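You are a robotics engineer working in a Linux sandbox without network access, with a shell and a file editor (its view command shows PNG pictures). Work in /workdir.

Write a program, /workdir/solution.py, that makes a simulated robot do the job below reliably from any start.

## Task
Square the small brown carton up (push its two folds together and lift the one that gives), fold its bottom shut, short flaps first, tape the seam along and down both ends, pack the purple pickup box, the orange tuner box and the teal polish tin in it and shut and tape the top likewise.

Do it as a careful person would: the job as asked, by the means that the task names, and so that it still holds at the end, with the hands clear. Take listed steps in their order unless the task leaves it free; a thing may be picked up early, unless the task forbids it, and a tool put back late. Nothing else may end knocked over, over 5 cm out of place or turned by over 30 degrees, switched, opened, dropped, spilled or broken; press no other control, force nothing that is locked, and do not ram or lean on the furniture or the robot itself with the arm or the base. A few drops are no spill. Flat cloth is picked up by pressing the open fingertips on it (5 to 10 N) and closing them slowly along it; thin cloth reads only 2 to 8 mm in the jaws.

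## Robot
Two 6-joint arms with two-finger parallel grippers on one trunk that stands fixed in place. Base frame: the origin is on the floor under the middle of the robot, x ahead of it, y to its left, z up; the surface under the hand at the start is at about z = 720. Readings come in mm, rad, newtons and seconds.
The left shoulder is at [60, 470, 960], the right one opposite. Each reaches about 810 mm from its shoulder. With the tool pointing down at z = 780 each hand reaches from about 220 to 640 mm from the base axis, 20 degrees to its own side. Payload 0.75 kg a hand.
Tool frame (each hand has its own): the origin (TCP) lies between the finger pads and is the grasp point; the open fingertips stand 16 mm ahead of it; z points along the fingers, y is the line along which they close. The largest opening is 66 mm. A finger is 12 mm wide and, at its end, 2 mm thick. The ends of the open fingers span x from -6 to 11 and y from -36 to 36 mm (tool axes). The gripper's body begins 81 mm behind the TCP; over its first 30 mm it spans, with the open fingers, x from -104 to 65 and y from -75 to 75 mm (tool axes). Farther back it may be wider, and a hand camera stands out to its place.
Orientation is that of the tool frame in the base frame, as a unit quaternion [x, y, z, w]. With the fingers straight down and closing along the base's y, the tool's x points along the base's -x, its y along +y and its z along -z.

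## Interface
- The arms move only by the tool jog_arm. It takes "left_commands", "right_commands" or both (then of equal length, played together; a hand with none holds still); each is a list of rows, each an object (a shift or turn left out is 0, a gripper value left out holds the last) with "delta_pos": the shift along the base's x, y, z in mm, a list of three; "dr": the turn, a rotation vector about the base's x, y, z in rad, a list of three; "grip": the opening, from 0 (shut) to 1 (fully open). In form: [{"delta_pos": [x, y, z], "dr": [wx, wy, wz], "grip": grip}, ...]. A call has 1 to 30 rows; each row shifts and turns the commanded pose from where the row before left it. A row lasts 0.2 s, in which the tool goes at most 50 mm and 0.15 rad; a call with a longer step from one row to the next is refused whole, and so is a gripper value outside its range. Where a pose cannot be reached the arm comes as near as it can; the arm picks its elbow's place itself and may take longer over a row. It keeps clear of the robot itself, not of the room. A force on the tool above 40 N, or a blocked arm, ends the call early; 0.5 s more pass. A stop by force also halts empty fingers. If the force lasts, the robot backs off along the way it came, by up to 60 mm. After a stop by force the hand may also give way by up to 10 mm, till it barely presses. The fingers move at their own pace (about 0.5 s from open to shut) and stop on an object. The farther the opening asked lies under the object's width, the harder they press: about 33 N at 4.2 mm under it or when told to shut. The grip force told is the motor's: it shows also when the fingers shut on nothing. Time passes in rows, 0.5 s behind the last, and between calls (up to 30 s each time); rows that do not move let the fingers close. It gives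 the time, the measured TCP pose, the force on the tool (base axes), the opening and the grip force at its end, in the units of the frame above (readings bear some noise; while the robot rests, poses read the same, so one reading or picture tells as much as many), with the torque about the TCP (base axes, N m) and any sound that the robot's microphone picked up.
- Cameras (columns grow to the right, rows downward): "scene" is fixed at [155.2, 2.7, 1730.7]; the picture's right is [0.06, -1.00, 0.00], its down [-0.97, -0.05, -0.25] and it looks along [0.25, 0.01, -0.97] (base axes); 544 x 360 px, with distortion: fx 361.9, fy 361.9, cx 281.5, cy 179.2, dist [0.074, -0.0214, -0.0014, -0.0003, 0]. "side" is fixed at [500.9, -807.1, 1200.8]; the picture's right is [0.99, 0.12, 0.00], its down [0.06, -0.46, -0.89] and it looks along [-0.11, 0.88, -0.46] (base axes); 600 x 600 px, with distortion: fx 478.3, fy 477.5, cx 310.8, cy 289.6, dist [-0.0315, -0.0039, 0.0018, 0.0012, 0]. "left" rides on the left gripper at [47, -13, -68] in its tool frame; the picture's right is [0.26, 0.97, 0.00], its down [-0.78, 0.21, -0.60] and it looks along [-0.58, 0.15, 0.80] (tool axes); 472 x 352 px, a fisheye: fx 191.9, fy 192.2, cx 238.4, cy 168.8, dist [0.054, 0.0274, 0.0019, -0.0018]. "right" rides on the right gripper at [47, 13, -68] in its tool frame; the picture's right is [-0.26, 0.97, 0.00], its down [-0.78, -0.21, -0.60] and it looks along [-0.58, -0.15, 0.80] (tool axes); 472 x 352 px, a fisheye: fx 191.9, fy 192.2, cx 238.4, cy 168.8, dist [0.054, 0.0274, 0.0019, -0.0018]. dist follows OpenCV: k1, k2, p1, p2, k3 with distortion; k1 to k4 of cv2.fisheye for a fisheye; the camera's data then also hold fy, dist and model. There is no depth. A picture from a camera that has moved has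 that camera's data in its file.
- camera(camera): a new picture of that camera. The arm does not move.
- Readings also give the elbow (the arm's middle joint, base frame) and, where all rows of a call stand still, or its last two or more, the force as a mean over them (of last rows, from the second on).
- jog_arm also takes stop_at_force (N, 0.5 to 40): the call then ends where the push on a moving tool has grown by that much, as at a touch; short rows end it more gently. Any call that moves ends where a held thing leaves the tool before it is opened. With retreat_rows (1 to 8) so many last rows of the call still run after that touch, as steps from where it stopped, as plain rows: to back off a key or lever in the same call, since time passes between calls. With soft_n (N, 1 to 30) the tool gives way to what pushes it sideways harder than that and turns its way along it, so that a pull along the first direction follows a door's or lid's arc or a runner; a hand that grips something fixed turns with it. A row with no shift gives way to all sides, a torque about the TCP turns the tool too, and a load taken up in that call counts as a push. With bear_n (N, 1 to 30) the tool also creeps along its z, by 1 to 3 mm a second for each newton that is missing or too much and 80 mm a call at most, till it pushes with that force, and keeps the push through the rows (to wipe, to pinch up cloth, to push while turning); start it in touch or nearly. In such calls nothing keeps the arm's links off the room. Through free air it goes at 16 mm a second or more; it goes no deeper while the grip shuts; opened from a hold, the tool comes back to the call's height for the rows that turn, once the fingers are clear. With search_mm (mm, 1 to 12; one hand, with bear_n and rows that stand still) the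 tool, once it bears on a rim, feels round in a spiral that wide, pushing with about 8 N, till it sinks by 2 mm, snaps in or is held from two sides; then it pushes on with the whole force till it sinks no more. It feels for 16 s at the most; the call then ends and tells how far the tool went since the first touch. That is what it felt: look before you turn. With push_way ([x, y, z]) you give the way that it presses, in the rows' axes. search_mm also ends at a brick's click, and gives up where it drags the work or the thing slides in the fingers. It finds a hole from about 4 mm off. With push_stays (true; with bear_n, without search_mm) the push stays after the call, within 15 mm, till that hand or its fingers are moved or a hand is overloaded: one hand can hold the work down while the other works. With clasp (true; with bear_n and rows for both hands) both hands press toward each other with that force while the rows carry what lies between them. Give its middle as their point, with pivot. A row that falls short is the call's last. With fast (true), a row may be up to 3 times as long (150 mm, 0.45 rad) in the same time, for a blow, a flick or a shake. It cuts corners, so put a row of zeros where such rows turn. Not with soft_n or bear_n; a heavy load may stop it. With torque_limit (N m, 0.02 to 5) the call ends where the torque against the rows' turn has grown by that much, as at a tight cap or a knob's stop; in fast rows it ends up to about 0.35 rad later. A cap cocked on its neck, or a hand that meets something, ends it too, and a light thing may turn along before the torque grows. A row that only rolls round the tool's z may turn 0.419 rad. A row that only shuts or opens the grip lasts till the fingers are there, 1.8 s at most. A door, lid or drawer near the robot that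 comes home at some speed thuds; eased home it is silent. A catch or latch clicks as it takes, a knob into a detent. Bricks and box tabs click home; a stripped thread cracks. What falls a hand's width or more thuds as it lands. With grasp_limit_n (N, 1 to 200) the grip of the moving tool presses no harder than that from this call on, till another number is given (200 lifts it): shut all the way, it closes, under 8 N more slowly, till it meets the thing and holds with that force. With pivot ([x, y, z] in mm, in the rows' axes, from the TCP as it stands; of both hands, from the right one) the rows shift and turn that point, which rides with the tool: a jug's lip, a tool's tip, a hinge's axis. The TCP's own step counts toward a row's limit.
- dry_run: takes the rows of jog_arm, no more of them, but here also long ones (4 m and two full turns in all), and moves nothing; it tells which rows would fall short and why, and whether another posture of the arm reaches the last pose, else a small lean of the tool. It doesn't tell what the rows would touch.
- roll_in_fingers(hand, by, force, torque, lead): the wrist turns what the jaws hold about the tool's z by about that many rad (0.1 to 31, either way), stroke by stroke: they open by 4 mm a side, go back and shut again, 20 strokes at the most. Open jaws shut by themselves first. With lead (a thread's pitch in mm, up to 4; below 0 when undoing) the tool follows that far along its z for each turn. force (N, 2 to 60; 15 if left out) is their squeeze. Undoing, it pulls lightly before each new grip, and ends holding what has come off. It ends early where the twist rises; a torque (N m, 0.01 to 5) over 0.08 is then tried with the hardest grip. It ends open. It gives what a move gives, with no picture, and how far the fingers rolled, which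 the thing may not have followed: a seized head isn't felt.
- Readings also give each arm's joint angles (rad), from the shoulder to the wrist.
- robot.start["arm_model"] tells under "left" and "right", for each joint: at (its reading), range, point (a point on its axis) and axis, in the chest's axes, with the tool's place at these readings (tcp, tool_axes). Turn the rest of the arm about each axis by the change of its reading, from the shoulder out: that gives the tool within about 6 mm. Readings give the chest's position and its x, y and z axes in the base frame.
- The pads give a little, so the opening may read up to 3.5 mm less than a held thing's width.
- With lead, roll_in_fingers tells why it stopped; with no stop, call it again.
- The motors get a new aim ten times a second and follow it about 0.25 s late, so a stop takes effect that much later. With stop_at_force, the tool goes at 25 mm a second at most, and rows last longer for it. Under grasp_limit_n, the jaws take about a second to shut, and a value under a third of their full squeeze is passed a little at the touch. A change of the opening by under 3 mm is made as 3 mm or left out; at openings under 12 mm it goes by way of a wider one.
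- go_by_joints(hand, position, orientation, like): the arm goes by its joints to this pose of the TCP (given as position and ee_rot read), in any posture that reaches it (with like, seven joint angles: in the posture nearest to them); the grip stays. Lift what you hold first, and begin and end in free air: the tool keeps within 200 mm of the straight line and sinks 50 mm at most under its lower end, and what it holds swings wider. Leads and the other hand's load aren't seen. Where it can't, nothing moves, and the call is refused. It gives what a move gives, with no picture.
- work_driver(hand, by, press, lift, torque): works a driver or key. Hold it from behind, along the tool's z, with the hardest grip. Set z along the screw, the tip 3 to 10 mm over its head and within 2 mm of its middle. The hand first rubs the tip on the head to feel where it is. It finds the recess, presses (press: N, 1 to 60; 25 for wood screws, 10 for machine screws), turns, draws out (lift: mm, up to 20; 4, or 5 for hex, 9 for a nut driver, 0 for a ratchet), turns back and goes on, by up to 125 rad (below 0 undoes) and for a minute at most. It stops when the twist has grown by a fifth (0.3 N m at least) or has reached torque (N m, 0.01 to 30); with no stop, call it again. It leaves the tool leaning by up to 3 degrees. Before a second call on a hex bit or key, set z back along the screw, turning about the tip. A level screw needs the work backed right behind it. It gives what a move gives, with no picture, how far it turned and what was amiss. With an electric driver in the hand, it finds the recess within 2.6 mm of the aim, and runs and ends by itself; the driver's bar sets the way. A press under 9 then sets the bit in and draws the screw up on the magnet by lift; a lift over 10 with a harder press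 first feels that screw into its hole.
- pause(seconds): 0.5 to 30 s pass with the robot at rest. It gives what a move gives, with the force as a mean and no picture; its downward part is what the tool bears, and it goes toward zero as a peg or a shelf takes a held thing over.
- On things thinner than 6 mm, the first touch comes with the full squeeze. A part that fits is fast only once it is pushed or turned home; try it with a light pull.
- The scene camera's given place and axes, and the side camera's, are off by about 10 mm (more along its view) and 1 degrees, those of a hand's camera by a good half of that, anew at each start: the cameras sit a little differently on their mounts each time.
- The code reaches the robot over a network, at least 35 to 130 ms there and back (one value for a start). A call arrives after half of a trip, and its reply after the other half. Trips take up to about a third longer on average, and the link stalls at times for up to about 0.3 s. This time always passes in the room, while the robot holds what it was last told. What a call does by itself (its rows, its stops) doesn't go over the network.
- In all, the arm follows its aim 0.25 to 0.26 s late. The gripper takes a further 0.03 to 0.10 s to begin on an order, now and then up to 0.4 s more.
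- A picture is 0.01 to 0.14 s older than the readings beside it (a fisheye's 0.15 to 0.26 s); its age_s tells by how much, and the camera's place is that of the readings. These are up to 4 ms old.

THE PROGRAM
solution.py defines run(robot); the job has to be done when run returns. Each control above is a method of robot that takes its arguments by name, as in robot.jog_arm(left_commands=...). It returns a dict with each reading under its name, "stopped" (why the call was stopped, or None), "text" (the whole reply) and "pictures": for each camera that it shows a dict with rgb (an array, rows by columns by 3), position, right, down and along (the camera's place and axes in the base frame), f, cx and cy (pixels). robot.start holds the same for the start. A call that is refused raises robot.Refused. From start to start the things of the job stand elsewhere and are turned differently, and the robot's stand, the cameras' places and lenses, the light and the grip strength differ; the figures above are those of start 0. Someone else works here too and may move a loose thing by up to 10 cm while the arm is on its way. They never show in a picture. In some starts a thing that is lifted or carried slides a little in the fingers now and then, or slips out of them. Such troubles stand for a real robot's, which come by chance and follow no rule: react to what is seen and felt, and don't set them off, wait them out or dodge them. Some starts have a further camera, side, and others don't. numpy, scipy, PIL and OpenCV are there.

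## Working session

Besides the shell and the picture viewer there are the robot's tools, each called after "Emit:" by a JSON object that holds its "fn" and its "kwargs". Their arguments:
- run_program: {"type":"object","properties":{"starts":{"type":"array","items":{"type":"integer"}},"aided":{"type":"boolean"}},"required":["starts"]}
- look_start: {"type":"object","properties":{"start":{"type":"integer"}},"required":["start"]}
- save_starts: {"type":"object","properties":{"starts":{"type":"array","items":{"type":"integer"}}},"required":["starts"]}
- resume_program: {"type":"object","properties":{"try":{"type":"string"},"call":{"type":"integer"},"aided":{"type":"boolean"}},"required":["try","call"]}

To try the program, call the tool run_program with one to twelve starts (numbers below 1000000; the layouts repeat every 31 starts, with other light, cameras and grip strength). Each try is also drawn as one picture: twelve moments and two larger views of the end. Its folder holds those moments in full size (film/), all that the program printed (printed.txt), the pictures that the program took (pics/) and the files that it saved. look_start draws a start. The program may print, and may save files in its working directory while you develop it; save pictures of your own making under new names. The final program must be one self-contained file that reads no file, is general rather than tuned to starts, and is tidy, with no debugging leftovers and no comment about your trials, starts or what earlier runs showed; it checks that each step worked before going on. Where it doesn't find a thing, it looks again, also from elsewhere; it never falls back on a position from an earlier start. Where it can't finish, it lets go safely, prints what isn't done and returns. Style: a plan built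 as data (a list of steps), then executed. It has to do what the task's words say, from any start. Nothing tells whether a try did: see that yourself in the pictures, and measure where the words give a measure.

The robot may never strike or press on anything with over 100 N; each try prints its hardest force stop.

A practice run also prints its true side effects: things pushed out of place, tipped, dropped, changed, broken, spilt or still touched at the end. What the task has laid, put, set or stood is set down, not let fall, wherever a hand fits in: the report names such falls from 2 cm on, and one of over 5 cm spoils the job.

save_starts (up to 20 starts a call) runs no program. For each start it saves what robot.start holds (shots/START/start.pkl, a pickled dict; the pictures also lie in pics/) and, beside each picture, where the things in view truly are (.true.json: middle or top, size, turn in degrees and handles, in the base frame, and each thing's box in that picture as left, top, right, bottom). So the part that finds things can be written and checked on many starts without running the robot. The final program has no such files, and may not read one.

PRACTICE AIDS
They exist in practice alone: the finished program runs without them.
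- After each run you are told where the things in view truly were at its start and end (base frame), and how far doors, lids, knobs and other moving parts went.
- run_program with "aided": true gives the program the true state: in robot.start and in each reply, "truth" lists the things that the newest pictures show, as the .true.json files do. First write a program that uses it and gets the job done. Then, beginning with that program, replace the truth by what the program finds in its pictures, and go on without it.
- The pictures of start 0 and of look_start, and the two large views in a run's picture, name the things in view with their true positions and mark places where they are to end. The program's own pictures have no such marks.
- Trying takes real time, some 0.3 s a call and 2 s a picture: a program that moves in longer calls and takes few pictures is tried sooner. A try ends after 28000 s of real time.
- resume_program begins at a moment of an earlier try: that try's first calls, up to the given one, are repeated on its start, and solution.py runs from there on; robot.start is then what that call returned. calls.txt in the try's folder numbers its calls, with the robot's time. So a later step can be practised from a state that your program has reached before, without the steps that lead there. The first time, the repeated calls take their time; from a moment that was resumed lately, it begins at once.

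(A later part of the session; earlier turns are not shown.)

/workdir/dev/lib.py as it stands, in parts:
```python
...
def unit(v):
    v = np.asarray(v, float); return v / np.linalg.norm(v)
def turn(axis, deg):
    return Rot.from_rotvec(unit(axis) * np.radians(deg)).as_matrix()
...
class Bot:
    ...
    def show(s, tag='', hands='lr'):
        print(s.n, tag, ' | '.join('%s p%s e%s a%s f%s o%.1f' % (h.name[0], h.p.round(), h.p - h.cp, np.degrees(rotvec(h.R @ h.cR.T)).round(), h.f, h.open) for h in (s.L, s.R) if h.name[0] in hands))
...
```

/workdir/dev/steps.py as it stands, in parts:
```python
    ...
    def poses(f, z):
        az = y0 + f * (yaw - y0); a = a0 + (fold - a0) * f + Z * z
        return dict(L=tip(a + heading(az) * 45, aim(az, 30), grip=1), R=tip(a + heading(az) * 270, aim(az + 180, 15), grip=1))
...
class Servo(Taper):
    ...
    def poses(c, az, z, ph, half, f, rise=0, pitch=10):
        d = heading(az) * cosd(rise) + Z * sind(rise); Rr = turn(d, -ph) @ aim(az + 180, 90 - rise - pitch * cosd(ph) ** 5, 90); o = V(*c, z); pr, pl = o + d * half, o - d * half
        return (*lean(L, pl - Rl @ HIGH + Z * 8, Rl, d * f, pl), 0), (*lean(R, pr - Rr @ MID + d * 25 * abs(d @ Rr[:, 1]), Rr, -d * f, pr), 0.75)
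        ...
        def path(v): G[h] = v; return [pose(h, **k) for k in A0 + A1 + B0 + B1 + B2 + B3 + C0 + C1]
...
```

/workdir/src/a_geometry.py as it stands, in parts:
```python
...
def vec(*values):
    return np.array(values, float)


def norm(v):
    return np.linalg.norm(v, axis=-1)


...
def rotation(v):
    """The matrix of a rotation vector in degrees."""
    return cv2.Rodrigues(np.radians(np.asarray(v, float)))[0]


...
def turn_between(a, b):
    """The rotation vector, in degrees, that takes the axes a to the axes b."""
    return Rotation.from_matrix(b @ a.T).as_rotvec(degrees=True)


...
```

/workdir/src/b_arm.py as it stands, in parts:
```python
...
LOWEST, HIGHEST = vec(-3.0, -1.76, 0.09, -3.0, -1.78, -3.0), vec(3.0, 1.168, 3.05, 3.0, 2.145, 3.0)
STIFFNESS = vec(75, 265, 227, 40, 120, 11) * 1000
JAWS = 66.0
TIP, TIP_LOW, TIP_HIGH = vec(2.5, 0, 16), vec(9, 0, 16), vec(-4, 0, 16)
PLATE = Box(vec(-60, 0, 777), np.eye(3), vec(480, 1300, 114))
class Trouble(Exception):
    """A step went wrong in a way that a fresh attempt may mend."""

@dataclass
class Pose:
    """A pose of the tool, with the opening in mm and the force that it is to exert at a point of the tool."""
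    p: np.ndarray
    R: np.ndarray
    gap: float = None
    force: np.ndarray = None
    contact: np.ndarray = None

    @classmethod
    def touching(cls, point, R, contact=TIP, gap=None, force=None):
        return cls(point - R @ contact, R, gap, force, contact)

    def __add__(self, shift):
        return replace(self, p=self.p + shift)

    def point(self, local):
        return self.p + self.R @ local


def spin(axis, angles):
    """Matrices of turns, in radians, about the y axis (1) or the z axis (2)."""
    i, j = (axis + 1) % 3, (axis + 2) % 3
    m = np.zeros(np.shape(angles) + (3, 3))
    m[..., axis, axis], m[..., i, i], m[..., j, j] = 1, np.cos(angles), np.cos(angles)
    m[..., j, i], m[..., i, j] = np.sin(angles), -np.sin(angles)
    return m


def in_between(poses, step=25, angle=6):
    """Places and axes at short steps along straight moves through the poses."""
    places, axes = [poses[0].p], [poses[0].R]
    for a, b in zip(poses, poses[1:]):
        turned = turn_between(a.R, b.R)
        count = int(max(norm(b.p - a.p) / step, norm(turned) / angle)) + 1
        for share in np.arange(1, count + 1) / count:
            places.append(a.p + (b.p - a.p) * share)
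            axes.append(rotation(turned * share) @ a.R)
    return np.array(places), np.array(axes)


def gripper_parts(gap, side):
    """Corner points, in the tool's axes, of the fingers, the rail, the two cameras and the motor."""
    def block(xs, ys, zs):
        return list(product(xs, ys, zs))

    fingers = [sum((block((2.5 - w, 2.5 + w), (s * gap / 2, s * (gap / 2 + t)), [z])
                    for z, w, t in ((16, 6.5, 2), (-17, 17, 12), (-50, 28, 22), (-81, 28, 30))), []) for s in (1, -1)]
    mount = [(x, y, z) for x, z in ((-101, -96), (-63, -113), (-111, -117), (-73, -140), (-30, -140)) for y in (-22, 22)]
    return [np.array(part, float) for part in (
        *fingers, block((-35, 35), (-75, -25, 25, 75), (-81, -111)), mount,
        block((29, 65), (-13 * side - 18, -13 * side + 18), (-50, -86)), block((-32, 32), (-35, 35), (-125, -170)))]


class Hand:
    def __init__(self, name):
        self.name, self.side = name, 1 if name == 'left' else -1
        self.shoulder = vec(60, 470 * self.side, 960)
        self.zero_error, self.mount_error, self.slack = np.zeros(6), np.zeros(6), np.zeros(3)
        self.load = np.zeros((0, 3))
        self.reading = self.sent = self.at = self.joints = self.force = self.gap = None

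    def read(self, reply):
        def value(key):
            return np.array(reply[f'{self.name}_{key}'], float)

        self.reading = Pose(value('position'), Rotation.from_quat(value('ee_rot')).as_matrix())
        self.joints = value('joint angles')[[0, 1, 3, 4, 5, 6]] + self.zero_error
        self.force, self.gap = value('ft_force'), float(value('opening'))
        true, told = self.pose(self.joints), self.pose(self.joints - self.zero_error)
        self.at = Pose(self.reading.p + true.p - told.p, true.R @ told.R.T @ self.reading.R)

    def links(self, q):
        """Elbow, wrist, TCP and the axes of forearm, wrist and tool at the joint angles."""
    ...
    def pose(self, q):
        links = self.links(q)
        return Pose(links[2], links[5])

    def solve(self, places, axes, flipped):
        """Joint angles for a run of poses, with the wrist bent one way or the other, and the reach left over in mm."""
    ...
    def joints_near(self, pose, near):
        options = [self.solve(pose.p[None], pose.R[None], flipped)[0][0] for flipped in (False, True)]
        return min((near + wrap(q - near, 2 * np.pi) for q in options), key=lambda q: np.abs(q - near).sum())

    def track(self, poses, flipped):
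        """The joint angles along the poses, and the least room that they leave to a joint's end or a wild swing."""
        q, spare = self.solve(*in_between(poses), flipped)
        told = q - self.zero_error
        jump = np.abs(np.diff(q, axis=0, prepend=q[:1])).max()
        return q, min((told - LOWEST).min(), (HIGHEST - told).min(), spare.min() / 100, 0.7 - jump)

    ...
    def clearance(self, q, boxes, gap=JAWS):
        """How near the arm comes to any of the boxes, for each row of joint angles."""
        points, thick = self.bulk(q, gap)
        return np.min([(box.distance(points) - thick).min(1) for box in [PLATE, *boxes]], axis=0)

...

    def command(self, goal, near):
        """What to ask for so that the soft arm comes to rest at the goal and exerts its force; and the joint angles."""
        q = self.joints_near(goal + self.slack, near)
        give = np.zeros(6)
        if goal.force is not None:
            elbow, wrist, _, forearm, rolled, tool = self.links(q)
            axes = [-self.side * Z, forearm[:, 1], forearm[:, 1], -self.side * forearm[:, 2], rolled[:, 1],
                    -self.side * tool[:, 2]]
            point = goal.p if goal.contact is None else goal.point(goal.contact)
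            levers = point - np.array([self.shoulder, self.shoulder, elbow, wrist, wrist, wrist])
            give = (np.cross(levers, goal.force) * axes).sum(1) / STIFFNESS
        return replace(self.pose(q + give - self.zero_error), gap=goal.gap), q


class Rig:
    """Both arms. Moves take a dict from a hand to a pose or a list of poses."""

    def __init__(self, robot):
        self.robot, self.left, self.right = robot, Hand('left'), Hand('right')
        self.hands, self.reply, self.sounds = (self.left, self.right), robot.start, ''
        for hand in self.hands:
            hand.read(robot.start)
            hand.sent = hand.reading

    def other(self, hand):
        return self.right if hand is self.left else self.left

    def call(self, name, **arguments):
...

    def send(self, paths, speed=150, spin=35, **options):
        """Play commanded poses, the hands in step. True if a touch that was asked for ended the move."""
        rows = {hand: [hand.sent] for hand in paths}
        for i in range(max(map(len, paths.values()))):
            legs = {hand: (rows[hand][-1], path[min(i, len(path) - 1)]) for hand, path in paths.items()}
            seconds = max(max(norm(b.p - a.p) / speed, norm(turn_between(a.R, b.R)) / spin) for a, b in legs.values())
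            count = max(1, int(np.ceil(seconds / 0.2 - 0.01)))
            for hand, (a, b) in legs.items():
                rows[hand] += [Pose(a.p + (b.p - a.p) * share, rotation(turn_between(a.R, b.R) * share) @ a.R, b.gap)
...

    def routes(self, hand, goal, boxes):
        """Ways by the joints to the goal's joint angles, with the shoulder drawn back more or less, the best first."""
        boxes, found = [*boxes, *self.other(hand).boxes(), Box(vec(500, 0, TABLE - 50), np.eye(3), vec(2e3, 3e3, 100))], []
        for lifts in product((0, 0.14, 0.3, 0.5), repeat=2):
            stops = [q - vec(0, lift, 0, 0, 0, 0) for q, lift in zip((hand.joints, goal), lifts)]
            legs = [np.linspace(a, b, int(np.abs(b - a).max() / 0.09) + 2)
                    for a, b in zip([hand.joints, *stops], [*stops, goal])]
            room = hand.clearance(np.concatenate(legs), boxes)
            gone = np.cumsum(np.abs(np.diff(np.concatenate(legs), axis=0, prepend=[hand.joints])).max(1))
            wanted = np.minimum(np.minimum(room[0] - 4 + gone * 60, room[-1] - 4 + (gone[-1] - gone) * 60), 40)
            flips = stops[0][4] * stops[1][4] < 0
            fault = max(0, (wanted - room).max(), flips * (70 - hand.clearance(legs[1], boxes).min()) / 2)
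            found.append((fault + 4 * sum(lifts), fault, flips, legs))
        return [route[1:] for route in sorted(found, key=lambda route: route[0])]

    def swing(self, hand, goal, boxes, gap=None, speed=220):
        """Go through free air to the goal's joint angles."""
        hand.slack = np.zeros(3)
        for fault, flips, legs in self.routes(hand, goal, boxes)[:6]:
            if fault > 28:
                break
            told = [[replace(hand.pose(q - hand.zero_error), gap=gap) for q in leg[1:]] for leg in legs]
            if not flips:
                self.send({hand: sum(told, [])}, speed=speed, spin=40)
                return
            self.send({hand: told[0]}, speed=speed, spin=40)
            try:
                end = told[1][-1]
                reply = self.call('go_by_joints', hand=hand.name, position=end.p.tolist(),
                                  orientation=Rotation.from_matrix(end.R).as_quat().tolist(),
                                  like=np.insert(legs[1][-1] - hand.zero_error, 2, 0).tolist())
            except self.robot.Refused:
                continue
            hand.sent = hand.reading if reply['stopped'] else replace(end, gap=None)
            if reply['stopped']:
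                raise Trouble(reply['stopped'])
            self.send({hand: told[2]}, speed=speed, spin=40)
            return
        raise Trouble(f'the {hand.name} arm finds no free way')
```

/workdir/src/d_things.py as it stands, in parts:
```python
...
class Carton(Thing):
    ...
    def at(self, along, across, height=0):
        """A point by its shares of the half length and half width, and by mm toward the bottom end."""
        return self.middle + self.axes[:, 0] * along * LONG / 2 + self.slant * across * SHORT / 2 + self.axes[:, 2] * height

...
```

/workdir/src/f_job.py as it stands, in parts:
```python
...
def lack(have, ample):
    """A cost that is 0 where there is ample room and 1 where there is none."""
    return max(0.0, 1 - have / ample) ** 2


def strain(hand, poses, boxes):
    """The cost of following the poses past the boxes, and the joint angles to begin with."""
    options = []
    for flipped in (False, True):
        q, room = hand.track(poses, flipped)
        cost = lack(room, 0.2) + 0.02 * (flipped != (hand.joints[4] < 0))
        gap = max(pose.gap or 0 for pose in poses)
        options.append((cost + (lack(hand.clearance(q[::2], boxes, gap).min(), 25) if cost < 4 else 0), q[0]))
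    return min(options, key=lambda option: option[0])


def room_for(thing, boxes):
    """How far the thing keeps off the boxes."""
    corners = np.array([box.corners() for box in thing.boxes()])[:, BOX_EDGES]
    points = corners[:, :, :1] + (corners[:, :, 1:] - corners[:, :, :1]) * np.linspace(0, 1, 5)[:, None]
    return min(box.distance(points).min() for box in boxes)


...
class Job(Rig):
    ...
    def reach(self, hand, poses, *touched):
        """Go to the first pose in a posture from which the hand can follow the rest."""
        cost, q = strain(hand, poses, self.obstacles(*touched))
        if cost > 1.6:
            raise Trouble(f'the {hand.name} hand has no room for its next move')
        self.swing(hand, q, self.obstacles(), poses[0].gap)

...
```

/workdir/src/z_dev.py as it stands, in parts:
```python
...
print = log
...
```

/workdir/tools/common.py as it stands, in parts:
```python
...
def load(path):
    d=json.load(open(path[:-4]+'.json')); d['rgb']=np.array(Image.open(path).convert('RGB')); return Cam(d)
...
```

```bash
cd /workdir; cat tools/t_lay.py; python3 - <<'E'
import pickle,sys
sys.path.insert(0,'tools')
from env2 import *
L=pickle.load(open('view/layouts.pkl','rb'))
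print(type(L), list(L)[:3] if isinstance(L,dict) else L[0])
E
```

```text
exec(open('/workdir/tools/env2.py').read())
def plan_view(things, leaf, extra=()):
    im = np.full((150, 290, 3), 40, np.uint8)
    def px(p): return np.round(np.c_[(520 - p[:, 1]) / 4.3, (760 - p[:, 0]) / 4.3] * 16).astype(np.int32)
    for k, t in things.items():
        for b in t.boxes(): cv2.fillConvexPoly(im, cv2.convexHull(px(b.corners())), {'carton': (200, 160, 90), 'board': (130, 110, 70), 'gun': (220, 40, 40), 'tin': (0, 200, 200), 'purple box': (160, 60, 200), 'orange box': (255, 140, 0)}[k], cv2.LINE_AA, 4)
    for b in leaf: c = b.corners(); cv2.fillConvexPoly(im, cv2.convexHull(px(c[c[:, 2] < 800])), (255, 255, 255), cv2.LINE_AA, 4)
    cv2.fillConvexPoly(im, cv2.convexHull(px(PLATE.corners())), (90, 90, 90), cv2.LINE_AA, 4)
    cv2.line(im, (121, 0), (121, 150), (0, 120, 0)); cv2.line(im, (0, 84), (290, 84), (0, 120, 0)); cv2.rectangle(im, (0, 0), (289, 149), (0, 0, 0)); return im
def layout(s):
    r = start(s); t = {}
    for k in range(s, 200, 31):
        if os.path.exists(f'/workdir/shots/{k}'): t = {**truth0(k), **t}
    T = true_things(t); H = [Hand('left'), Hand('right')]; [h.read(r) for h in H]; v = view_of(r['pictures']['scene'], 'scene', H, np.zeros(6))
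    return {k: T[k] for k in ('board', 'carton', 'gun', 'tin', 'purple box', 'orange box') if k in T}, find_leaflet(v)
if __name__ == '__main__':
    L = [layout(s) for s in range(31)]; pickle.dump(L, open('/workdir/view/layouts.pkl', 'wb'))
    sheet([label(plan_view(*L[s]), s) for s in range(31)], 5); print([(s, len(L[s][0])) for s in range(31) if len(L[s][0]) < 6])
<class 'list'> ({'board': Block(middle=array([431. , 228. , 724.5]), axes=array([[ 0.7, -0.7,  0. ],
       [ 0.7,  0.7,  0. ],
       [ 0. ,  0. ,  1. ]]), size=array([150., 290.,   9.]), colour='card'), 'carton': Carton(middle=array([ 366.7, -161.9,  726.3]), axes=array([[ 0.1, -0. , -1. ],
       [-1. ,  0. , -0.1],
       [ 0. ,  1. , -0. ]]), shear=2.0, bends=array([[ 0.,  0.,  0.,  0.],
       [ 0., -0.,  0.,  0.]])), 'tin': Tin(middle=array([496., 158., 754.]), axes=array([[ 0.7, -0.7,  0. ],
       [ 0.7,  0.7,  0. ],
       [ 0. ,  0. ,  1. ]]), size=array([52., 52., 50.]), colour='grey'), 'purple box': Block(middle=array([366., 298., 749.]), axes=array([[ 0.7, -0.7,  0. ],
       [ 0.7,  0.7,  0. ],
       [ 0. ,  0. ,  1. ]]), size=array([100.,  55.,  40.]), colour='purple'), 'orange box': Block(middle=array([431. , 228. , 751.5]), axes=array([[ 0.8, -0.6,  0. ],
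       [ 0.6,  0.8,  0. ],
       [ 0. ,  0. ,  1. ]]), size=array([95., 50., 45.]), colour='orange')}, [Box(middle=array([761. , -56.1, 834.5]), axes=array([[ 0.9, -0.3,  0.3],
       [ 0.3,  0.9,  0.1],
       [-0.3,  0. ,  0.9]]), size=array([100., 450., 300.]))])
```

```bash
cd /workdir; python3 tools/t_lay.py; cat runs/063_start17/log.txt | tail -12; cat runs/063_start25/log.txt | tail -12
```

```text
[(0, 5), (1, 5), (2, 5), (3, 5), (4, 5), (5, 5), (6, 5), (7, 5), (8, 5), (12, 5), (13, 5), (14, 5), (15, 5), (17, 5), (20, 5), (22, 5), (24, 5), (25, 5), (27, 4), (28, 5), (29, 5), (30, 5)]
0 == 0 look round and calibrate t0
48  gauge [10.3 3.2 0] ('c', array([0., 0., -1])) ('b', array([2., -2., -1])) ('p', array([1., -1., -1])) ('o', array([1., -2., -1])) ('t', array([-0., -3., 0])) ('g', array([-6., 1., -2]))
48 == 1 drag t101
52 on r[363 -150 749] f[-1 -1 2] C[363 -147 726] d129 th2
53 want 179 r[360 -147 749] f[-9 1 20] C[379 -150 726] d133 th2
54 want 229 r[373 -164 750] f[-11 -3 24] o64 C[409 -149 726] d138 th2
55 want 280 r[390 -184 750] f[-12 -7 24] o64 C[426 -142 726] d142 th2
60  look carton m0.14 n357 err [-81 12 -52] th0 [0 0 0 1] C[426 -142 726] d142 th2
60 == end t142 cpu14 [(53, 'carton'), (54, 'carton'), (55, 'carton')]
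0 == 0 look round and calibrate t0
48  gauge [1.4 -6.9 0] ('c', array([0., 0., -1])) ('b', array([7., -1., -1])) ('p', array([5., 1., -1])) ('o', array([5., -2., -1])) ('t', array([5., -3., 0])) ('g', array([-8., 5., -2]))
48 == 1 drag t99
53 on r[479 -184 747] f[-2 -1 -1] C[477 -186 726] d-58 th2
54 want -66 r[460 -190 746] f[6 3 8] C[457 -194 726] d-63 th2
55 want -73 r[436 -192 746] f[6 0 8] C[433 -196 726] d-68 th2
56 want -79 r[411 -195 746] f[7 2 7] C[411 -198 726] d-71 th2
60  look carton m0.69 n224 err [0 1 -1] th0 [0 0 0 0] C[408 -198 727] d-71 th2
60 == end t127 cpu13 [(54, 'carton'), (55, 'carton'), (56, 'carton')]
```

View /workdir/view/m.png

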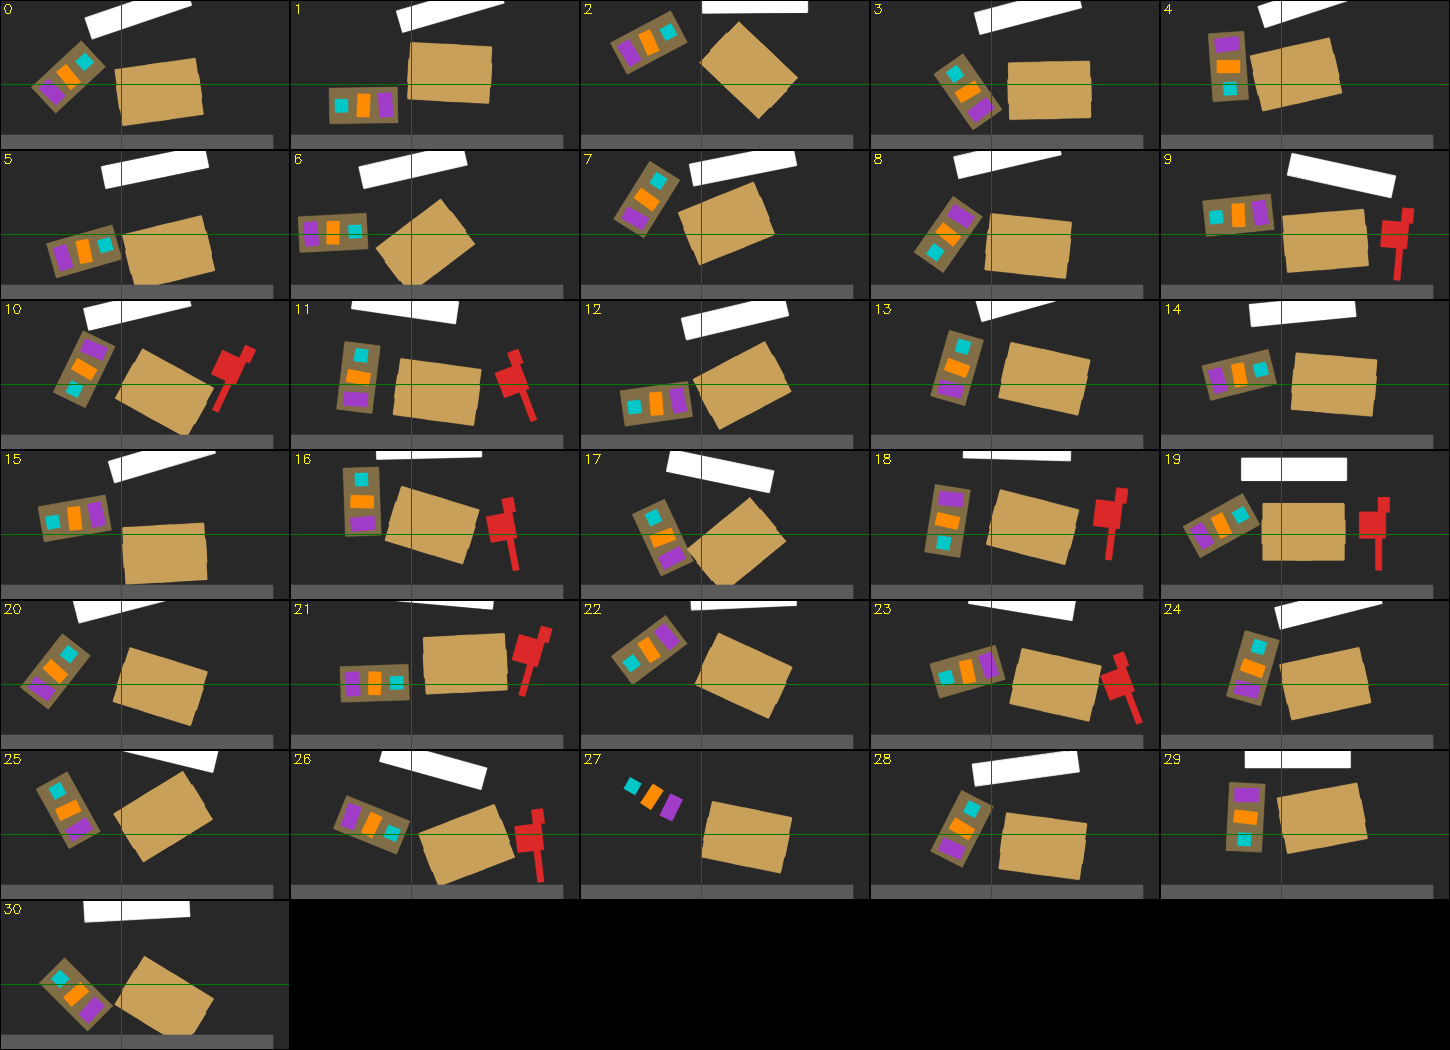

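```bash
cd /workdir; cp -r src src_bak_063; python3 - <<'E'
import re
s=open('src/b_arm.py').read()
s=s.replace('''STIFFNESS = vec(75, 265, 227, 40, 120, 11) * 1000
''','''STIFFNESS = vec(75, 265, 227, 40, 120, 11) * 1000
FRICTION = np.radians([0.2, 0.73, 0.5, 0.2, 0.2, 0.2])
''')
a=s.index('@dataclass\nclass Pose:'); b=s.index('def spin(axis')
s=s[:a]+'''@dataclass
class Pose:
    """A pose of the tool, with the opening in mm and the force that it is to exert at a point of the tool."""
    p: np.ndarray
    R: np.ndarray
    gap: float = None
    force: np.ndarray = (0, 0, 0)
    contact: np.ndarray = (0, 0, 0)

    @classmethod
    def touching(cls, point, R, contact=TIP, gap=None, force=(0, 0, 0)):
        return cls(point - R @ contact, R, gap, force, contact)

    def __add__(self, shift):
        return replace(self, p=self.p + shift)

    def point(self, local=None):
        return self.p + self.R @ (self.contact if local is None else local)

    def toward(self, other, share):
        """The pose so far along the straight way of the other's point of contact."""
        a, b = self.point(other.contact), other.point()
        return Pose.touching(a + (b - a) * share, rotation(turn_between(self.R, other.R) * share) @ self.R, other.contact,
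                             other.gap, np.multiply(self.force, 1 - share) + np.multiply(other.force, share))

    def turned(self, axis, angle, about):
        return replace(self, p=about + turn(axis, angle) @ (self.p - about), R=turn(axis, angle) @ self.R)


def in_step(paths, speed, spin):
    """Each hand's poses row by row, so that all reach their next pose together. The first pose is where it stands."""
    rows = {hand: path[:1] for hand, path in paths.items()}
    for i in range(1, max(map(len, paths.values()))):
        legs = {hand: (rows[hand][-1], path[min(i, len(path) - 1)]) for hand, path in paths.items()}
        seconds = max(max(norm(b.p - a.p) / speed, norm(turn_between(a.R, b.R)) / spin,
                          norm(np.subtract(b.force, a.force)) * 2 / speed) for a, b in legs.values())
        count = max(1, int(np.ceil(seconds / 0.2 - 0.01)))
        for hand, (a, b) in legs.items():
            rows[hand] += [a.toward(b, share) for share in np.arange(1, count + 1) / count]
    return rows


'''+s[b:]
a=s.index('def in_between'); b=s.index('def gripper_parts')
s=s[:a]+s[b:]
s=s.replace('''        self.zero_error, self.mount_error, self.slack = np.zeros(6), np.zeros(6), np.zeros(3)
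        self.load = np.zeros((0, 3))
        self.reading = self.sent = self.at = self.joints = self.force = self.gap = None
''','''        self.zero_error, self.mount_error, self.bias, self.sag = np.zeros(6), np.zeros(6), np.zeros(3), np.zeros(3)
        self.load = np.zeros((0, 3))
        self.reading = self.at = self.joints = self.force = self.gap = None
        self.goal = self.sent = self.aim = self.lag = None
''')
s=s.replace('''        self.at = Pose(self.reading.p + true.p - told.p, true.R @ told.R.T @ self.reading.R)
''','''        self.at = Pose(self.reading.p + true.p - told.p - self.bias, true.R @ told.R.T @ self.reading.R)

    def halt(self, sent=None):
        """Go on from where the hand stands, after a move that did not run to its end."""
        self.goal, self.sent, self.aim, self.lag = self.at, sent or self.reading, self.joints, np.zeros(6)

    def learn(self, error):
        """Take the readings to be off by so much more, as a touch or a look has shown."""
        self.bias, self.at, self.goal = self.bias + error, self.at + -error, self.goal + -error
''')
s=s.replace('''        q, spare = self.solve(*in_between(poses), flipped)
''','''        q, spare = self.solve(np.array([pose.p for pose in poses]), np.array([pose.R for pose in poses]), flipped)
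''')
a=s.index('    def command(self, goal, near)'); b=s.index('class Rig:')
s=s[:a]+'''    def give(self, q, goal):
        """How far the soft joints yield to the goal's force."""
        elbow, wrist, _, forearm, rolled, tool = self.links(q)
        axes = [-self.side * Z, forearm[:, 1], forearm[:, 1], -self.side * forearm[:, 2], rolled[:, 1], -self.side * tool[:, 2]]
        levers = goal.point() - np.array([self.shoulder, self.shoulder, elbow, wrist, wrist, wrist])
        return (np.cross(levers, goal.force) * axes).sum(1) / STIFFNESS

    def commands(self, goals):
        """What to ask for so that the arm passes through the goals with their forces, despite softness and friction."""
        q, asked = self.joints, []
        for goal in goals:
            q = self.joints_near(goal + (self.bias + self.sag), q)
            aim = q + self.give(q, goal)
            self.goal, self.aim, self.lag = goal, aim, np.clip(self.lag + 8 * (aim - self.aim), -FRICTION, FRICTION)
            asked.append(replace(self.pose(aim + self.lag - self.zero_error), gap=goal.gap))
        return asked


'''+s[b:]
s=s.replace('''            hand.read(robot.start)
            hand.sent = hand.reading
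''','''            hand.read(robot.start)
            hand.halt()
''')
a=s.index('    def send(self'); b=s.index('    def routes(self')
s=s[:a]+'''    def send(self, commands, **options):
        """Play commanded poses, a row each. True if a touch that was asked for ended the move."""
        rows = in_step({hand: [hand.sent, *poses] for hand, poses in commands.items()}, 245, 42)
        for first in range(0, len(rows[next(iter(rows))]) - 1, 30):
            parts = {hand: poses[first:first + 31] for hand, poses in rows.items()}
            reply = self.call('jog_arm', **options, **{f'{hand.name}_commands': [
                {'delta_pos': (b.p - a.p).tolist(), 'dr': np.radians(turn_between(a.R, b.R)).tolist(),
                 **({} if b.gap is None else {'grip': float(np.clip(b.gap / JAWS, 0, 1))})}
                for a, b in zip(part, part[1:])] for hand, part in parts.items()})
            short = re.search(r'out of reach[^\\n]*?row (\\d+)', reply['text'])
            touched = re.search(r'row (\\d+).*as was asked', reply['stopped'] or '')
            for hand, part in parts.items():
                if touched:
                    a, b = part[int(touched[1]) - 1:][:2]
                    way = unit(b.p - a.p)
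                    hand.halt(Pose(a.p + way * ((hand.reading.p - a.p) @ way), b.R))
                elif reply['stopped'] or f'{hand.name} hand out of reach' in reply['text']:
                    hand.halt()
                elif short:
                    hand.halt(part[int(short[1])])
                else:
                    hand.sent = part[-1]
            if touched:
                return True
            if reply['stopped'] or short:
                raise Trouble(reply['stopped'] or 'a pose was out of reach')
        return False

    def move(self, goals, speed=150, spin=35, **options):
        paths = {hand: [hand.goal, *(poses if isinstance(poses, list) else [poses])] for hand, poses in goals.items()}
        return self.send({hand: hand.commands(rows[1:]) for hand, rows in in_step(paths, speed, spin).items()}, **options)

    def shift(self, shifts, **options):
        return self.move({hand: replace(hand.goal + by, gap=None, force=(0, 0, 0)) for hand, by in shifts.items()}, **options)

    def grip(self, gaps, **options):
        self.send({hand: [replace(hand.sent, gap=gap)] for hand, gap in gaps.items()}, **options)

    def settle(self, goals, within=2.0, rounds=2, **options):
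        """Move through free air, then take up the sag that the readings show."""
        self.move(goals, **options)
        for _ in range(rounds):
            off = {hand: replace(hand.goal, gap=None) for hand in goals if norm(hand.goal.p - hand.at.p) > within}
            if not off:
                break
            for hand in off:
                hand.sag = np.clip(hand.sag + hand.goal.p - hand.at.p, -25, 25)
            self.move(off)

    def touch(self, hand, way, expected, beyond=12, force=3):
        """Feel along the way for something that should lie so far ahead. A stop well short of it is only friction."""
        start = hand.at.p
        for _ in range(3):
            self.shift({hand: way * 2.5}, speed=12)
            if not self.shift({hand: way * (expected + beyond - (hand.at.p - start) @ way)}, speed=12, stop_at_force=force):
                return False
            if (hand.at.p - start) @ way > expected - 8:
                break
            force += 1.5
        return True

    def feel(self, hand, pose, way=-Z):
        """Move on till the hand touches as it would in the pose, and learn from that where it is."""
        if not self.touch(hand, way, (pose.p - hand.at.p) @ way):
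            raise Trouble(f'the {hand.name} hand does not touch where it should')
        hand.learn(way * ((hand.at.p - pose.p) @ way))

'''+s[b:]
a=s.index('    def swing(self')
s=s[:a]+'''    def swing(self, hand, goal, boxes, gap=None, speed=220):
        """Go through free air to the goal's joint angles."""
        hand.learn(-hand.bias)
        hand.sag, hand.goal = np.zeros(3), hand.at
        for fault, flips, legs in self.routes(hand, goal, boxes)[:6]:
            if fault > 28:
                break
            out, across, back = [[replace(hand.pose(q), gap=gap) for q in leg[1:]] for leg in legs]
            if not flips:
                self.move({hand: out + across + back}, speed, 40)
                return
            self.move({hand: out}, speed, 40)
            told = legs[1][-1] - hand.zero_error
            try:
                reply = self.call('go_by_joints', hand=hand.name, position=hand.pose(told).p.tolist(),
                                  orientation=Rotation.from_matrix(hand.pose(told).R).as_quat().tolist(),
                                  like=np.insert(told, 2, 0).tolist())
            except self.robot.Refused:
                continue
            hand.halt(None if reply['stopped'] else hand.pose(told))
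            if reply['stopped']:
                raise Trouble(reply['stopped'])
            self.move({hand: back}, speed, 40)
            return
        raise Trouble(f'the {hand.name} arm finds no free way')
'''
open('src/b_arm.py','w').write(s)

s=open('src/f_job.py').read()
a=s.index('def strain('); b=s.index('def room_for')
s=s[:a]+'''def strain(hand, poses, boxes):
    """The cost of following the poses past the boxes, and the joint angles to begin with."""
    options, steps = [], in_step({hand: poses}, 200, 50)[hand]
    hardest = int(np.argmax([norm(pose.force) for pose in steps]))
    for flipped in (False, True):
        q, room = hand.track(steps, flipped)
        cost = lack(room, 0.2) + 0.02 * (flipped != (hand.joints[4] < 0))
        if cost < 30:
            stretch = norm(hand.pose(q[hardest] + hand.give(q[hardest], steps[hardest])).p - hand.pose(q[hardest]).p)
            cost += lack(64 - stretch, 16) + lack(hand.clearance(q, boxes, max(pose.gap or 0 for pose in poses)).min(), 25)
        options.append((cost, q[0]))
    return min(options, key=lambda option: option[0])


'''+s[b:]
open('src/f_job.py','w').write(s)
E
grep -n "def in_step" -A3 src/b_arm.py | head; grep -n "slack\|in_between" src/*.py tools/*.py | head; grep -n "def frame" -A4 dev/lib.py
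```

```text
48:def in_step(paths, speed, spin):
49-    """Each hand's poses row by row, so that all reach their next pose together. The first pose is where it stands."""
50-    rows = {hand: path[:1] for hand, path in paths.items()}
51-    for i in range(1, max(map(len, paths.values()))):
14:def frame(z, y):
15-    z = unit(z); y = unit(np.asarray(y, float) - z * np.dot(y, z))
16-    return np.column_stack([np.cross(y, z), y, z])
17:def frame_x(z, x):
18-    z = unit(z); x = unit(np.asarray(x, float) - z * np.dot(x, z))
19-    return np.column_stack([x, np.cross(z, x), z])
20-DOWN = frame(-Z, Y)
21-def V(*a): return np.array(a, float)
```

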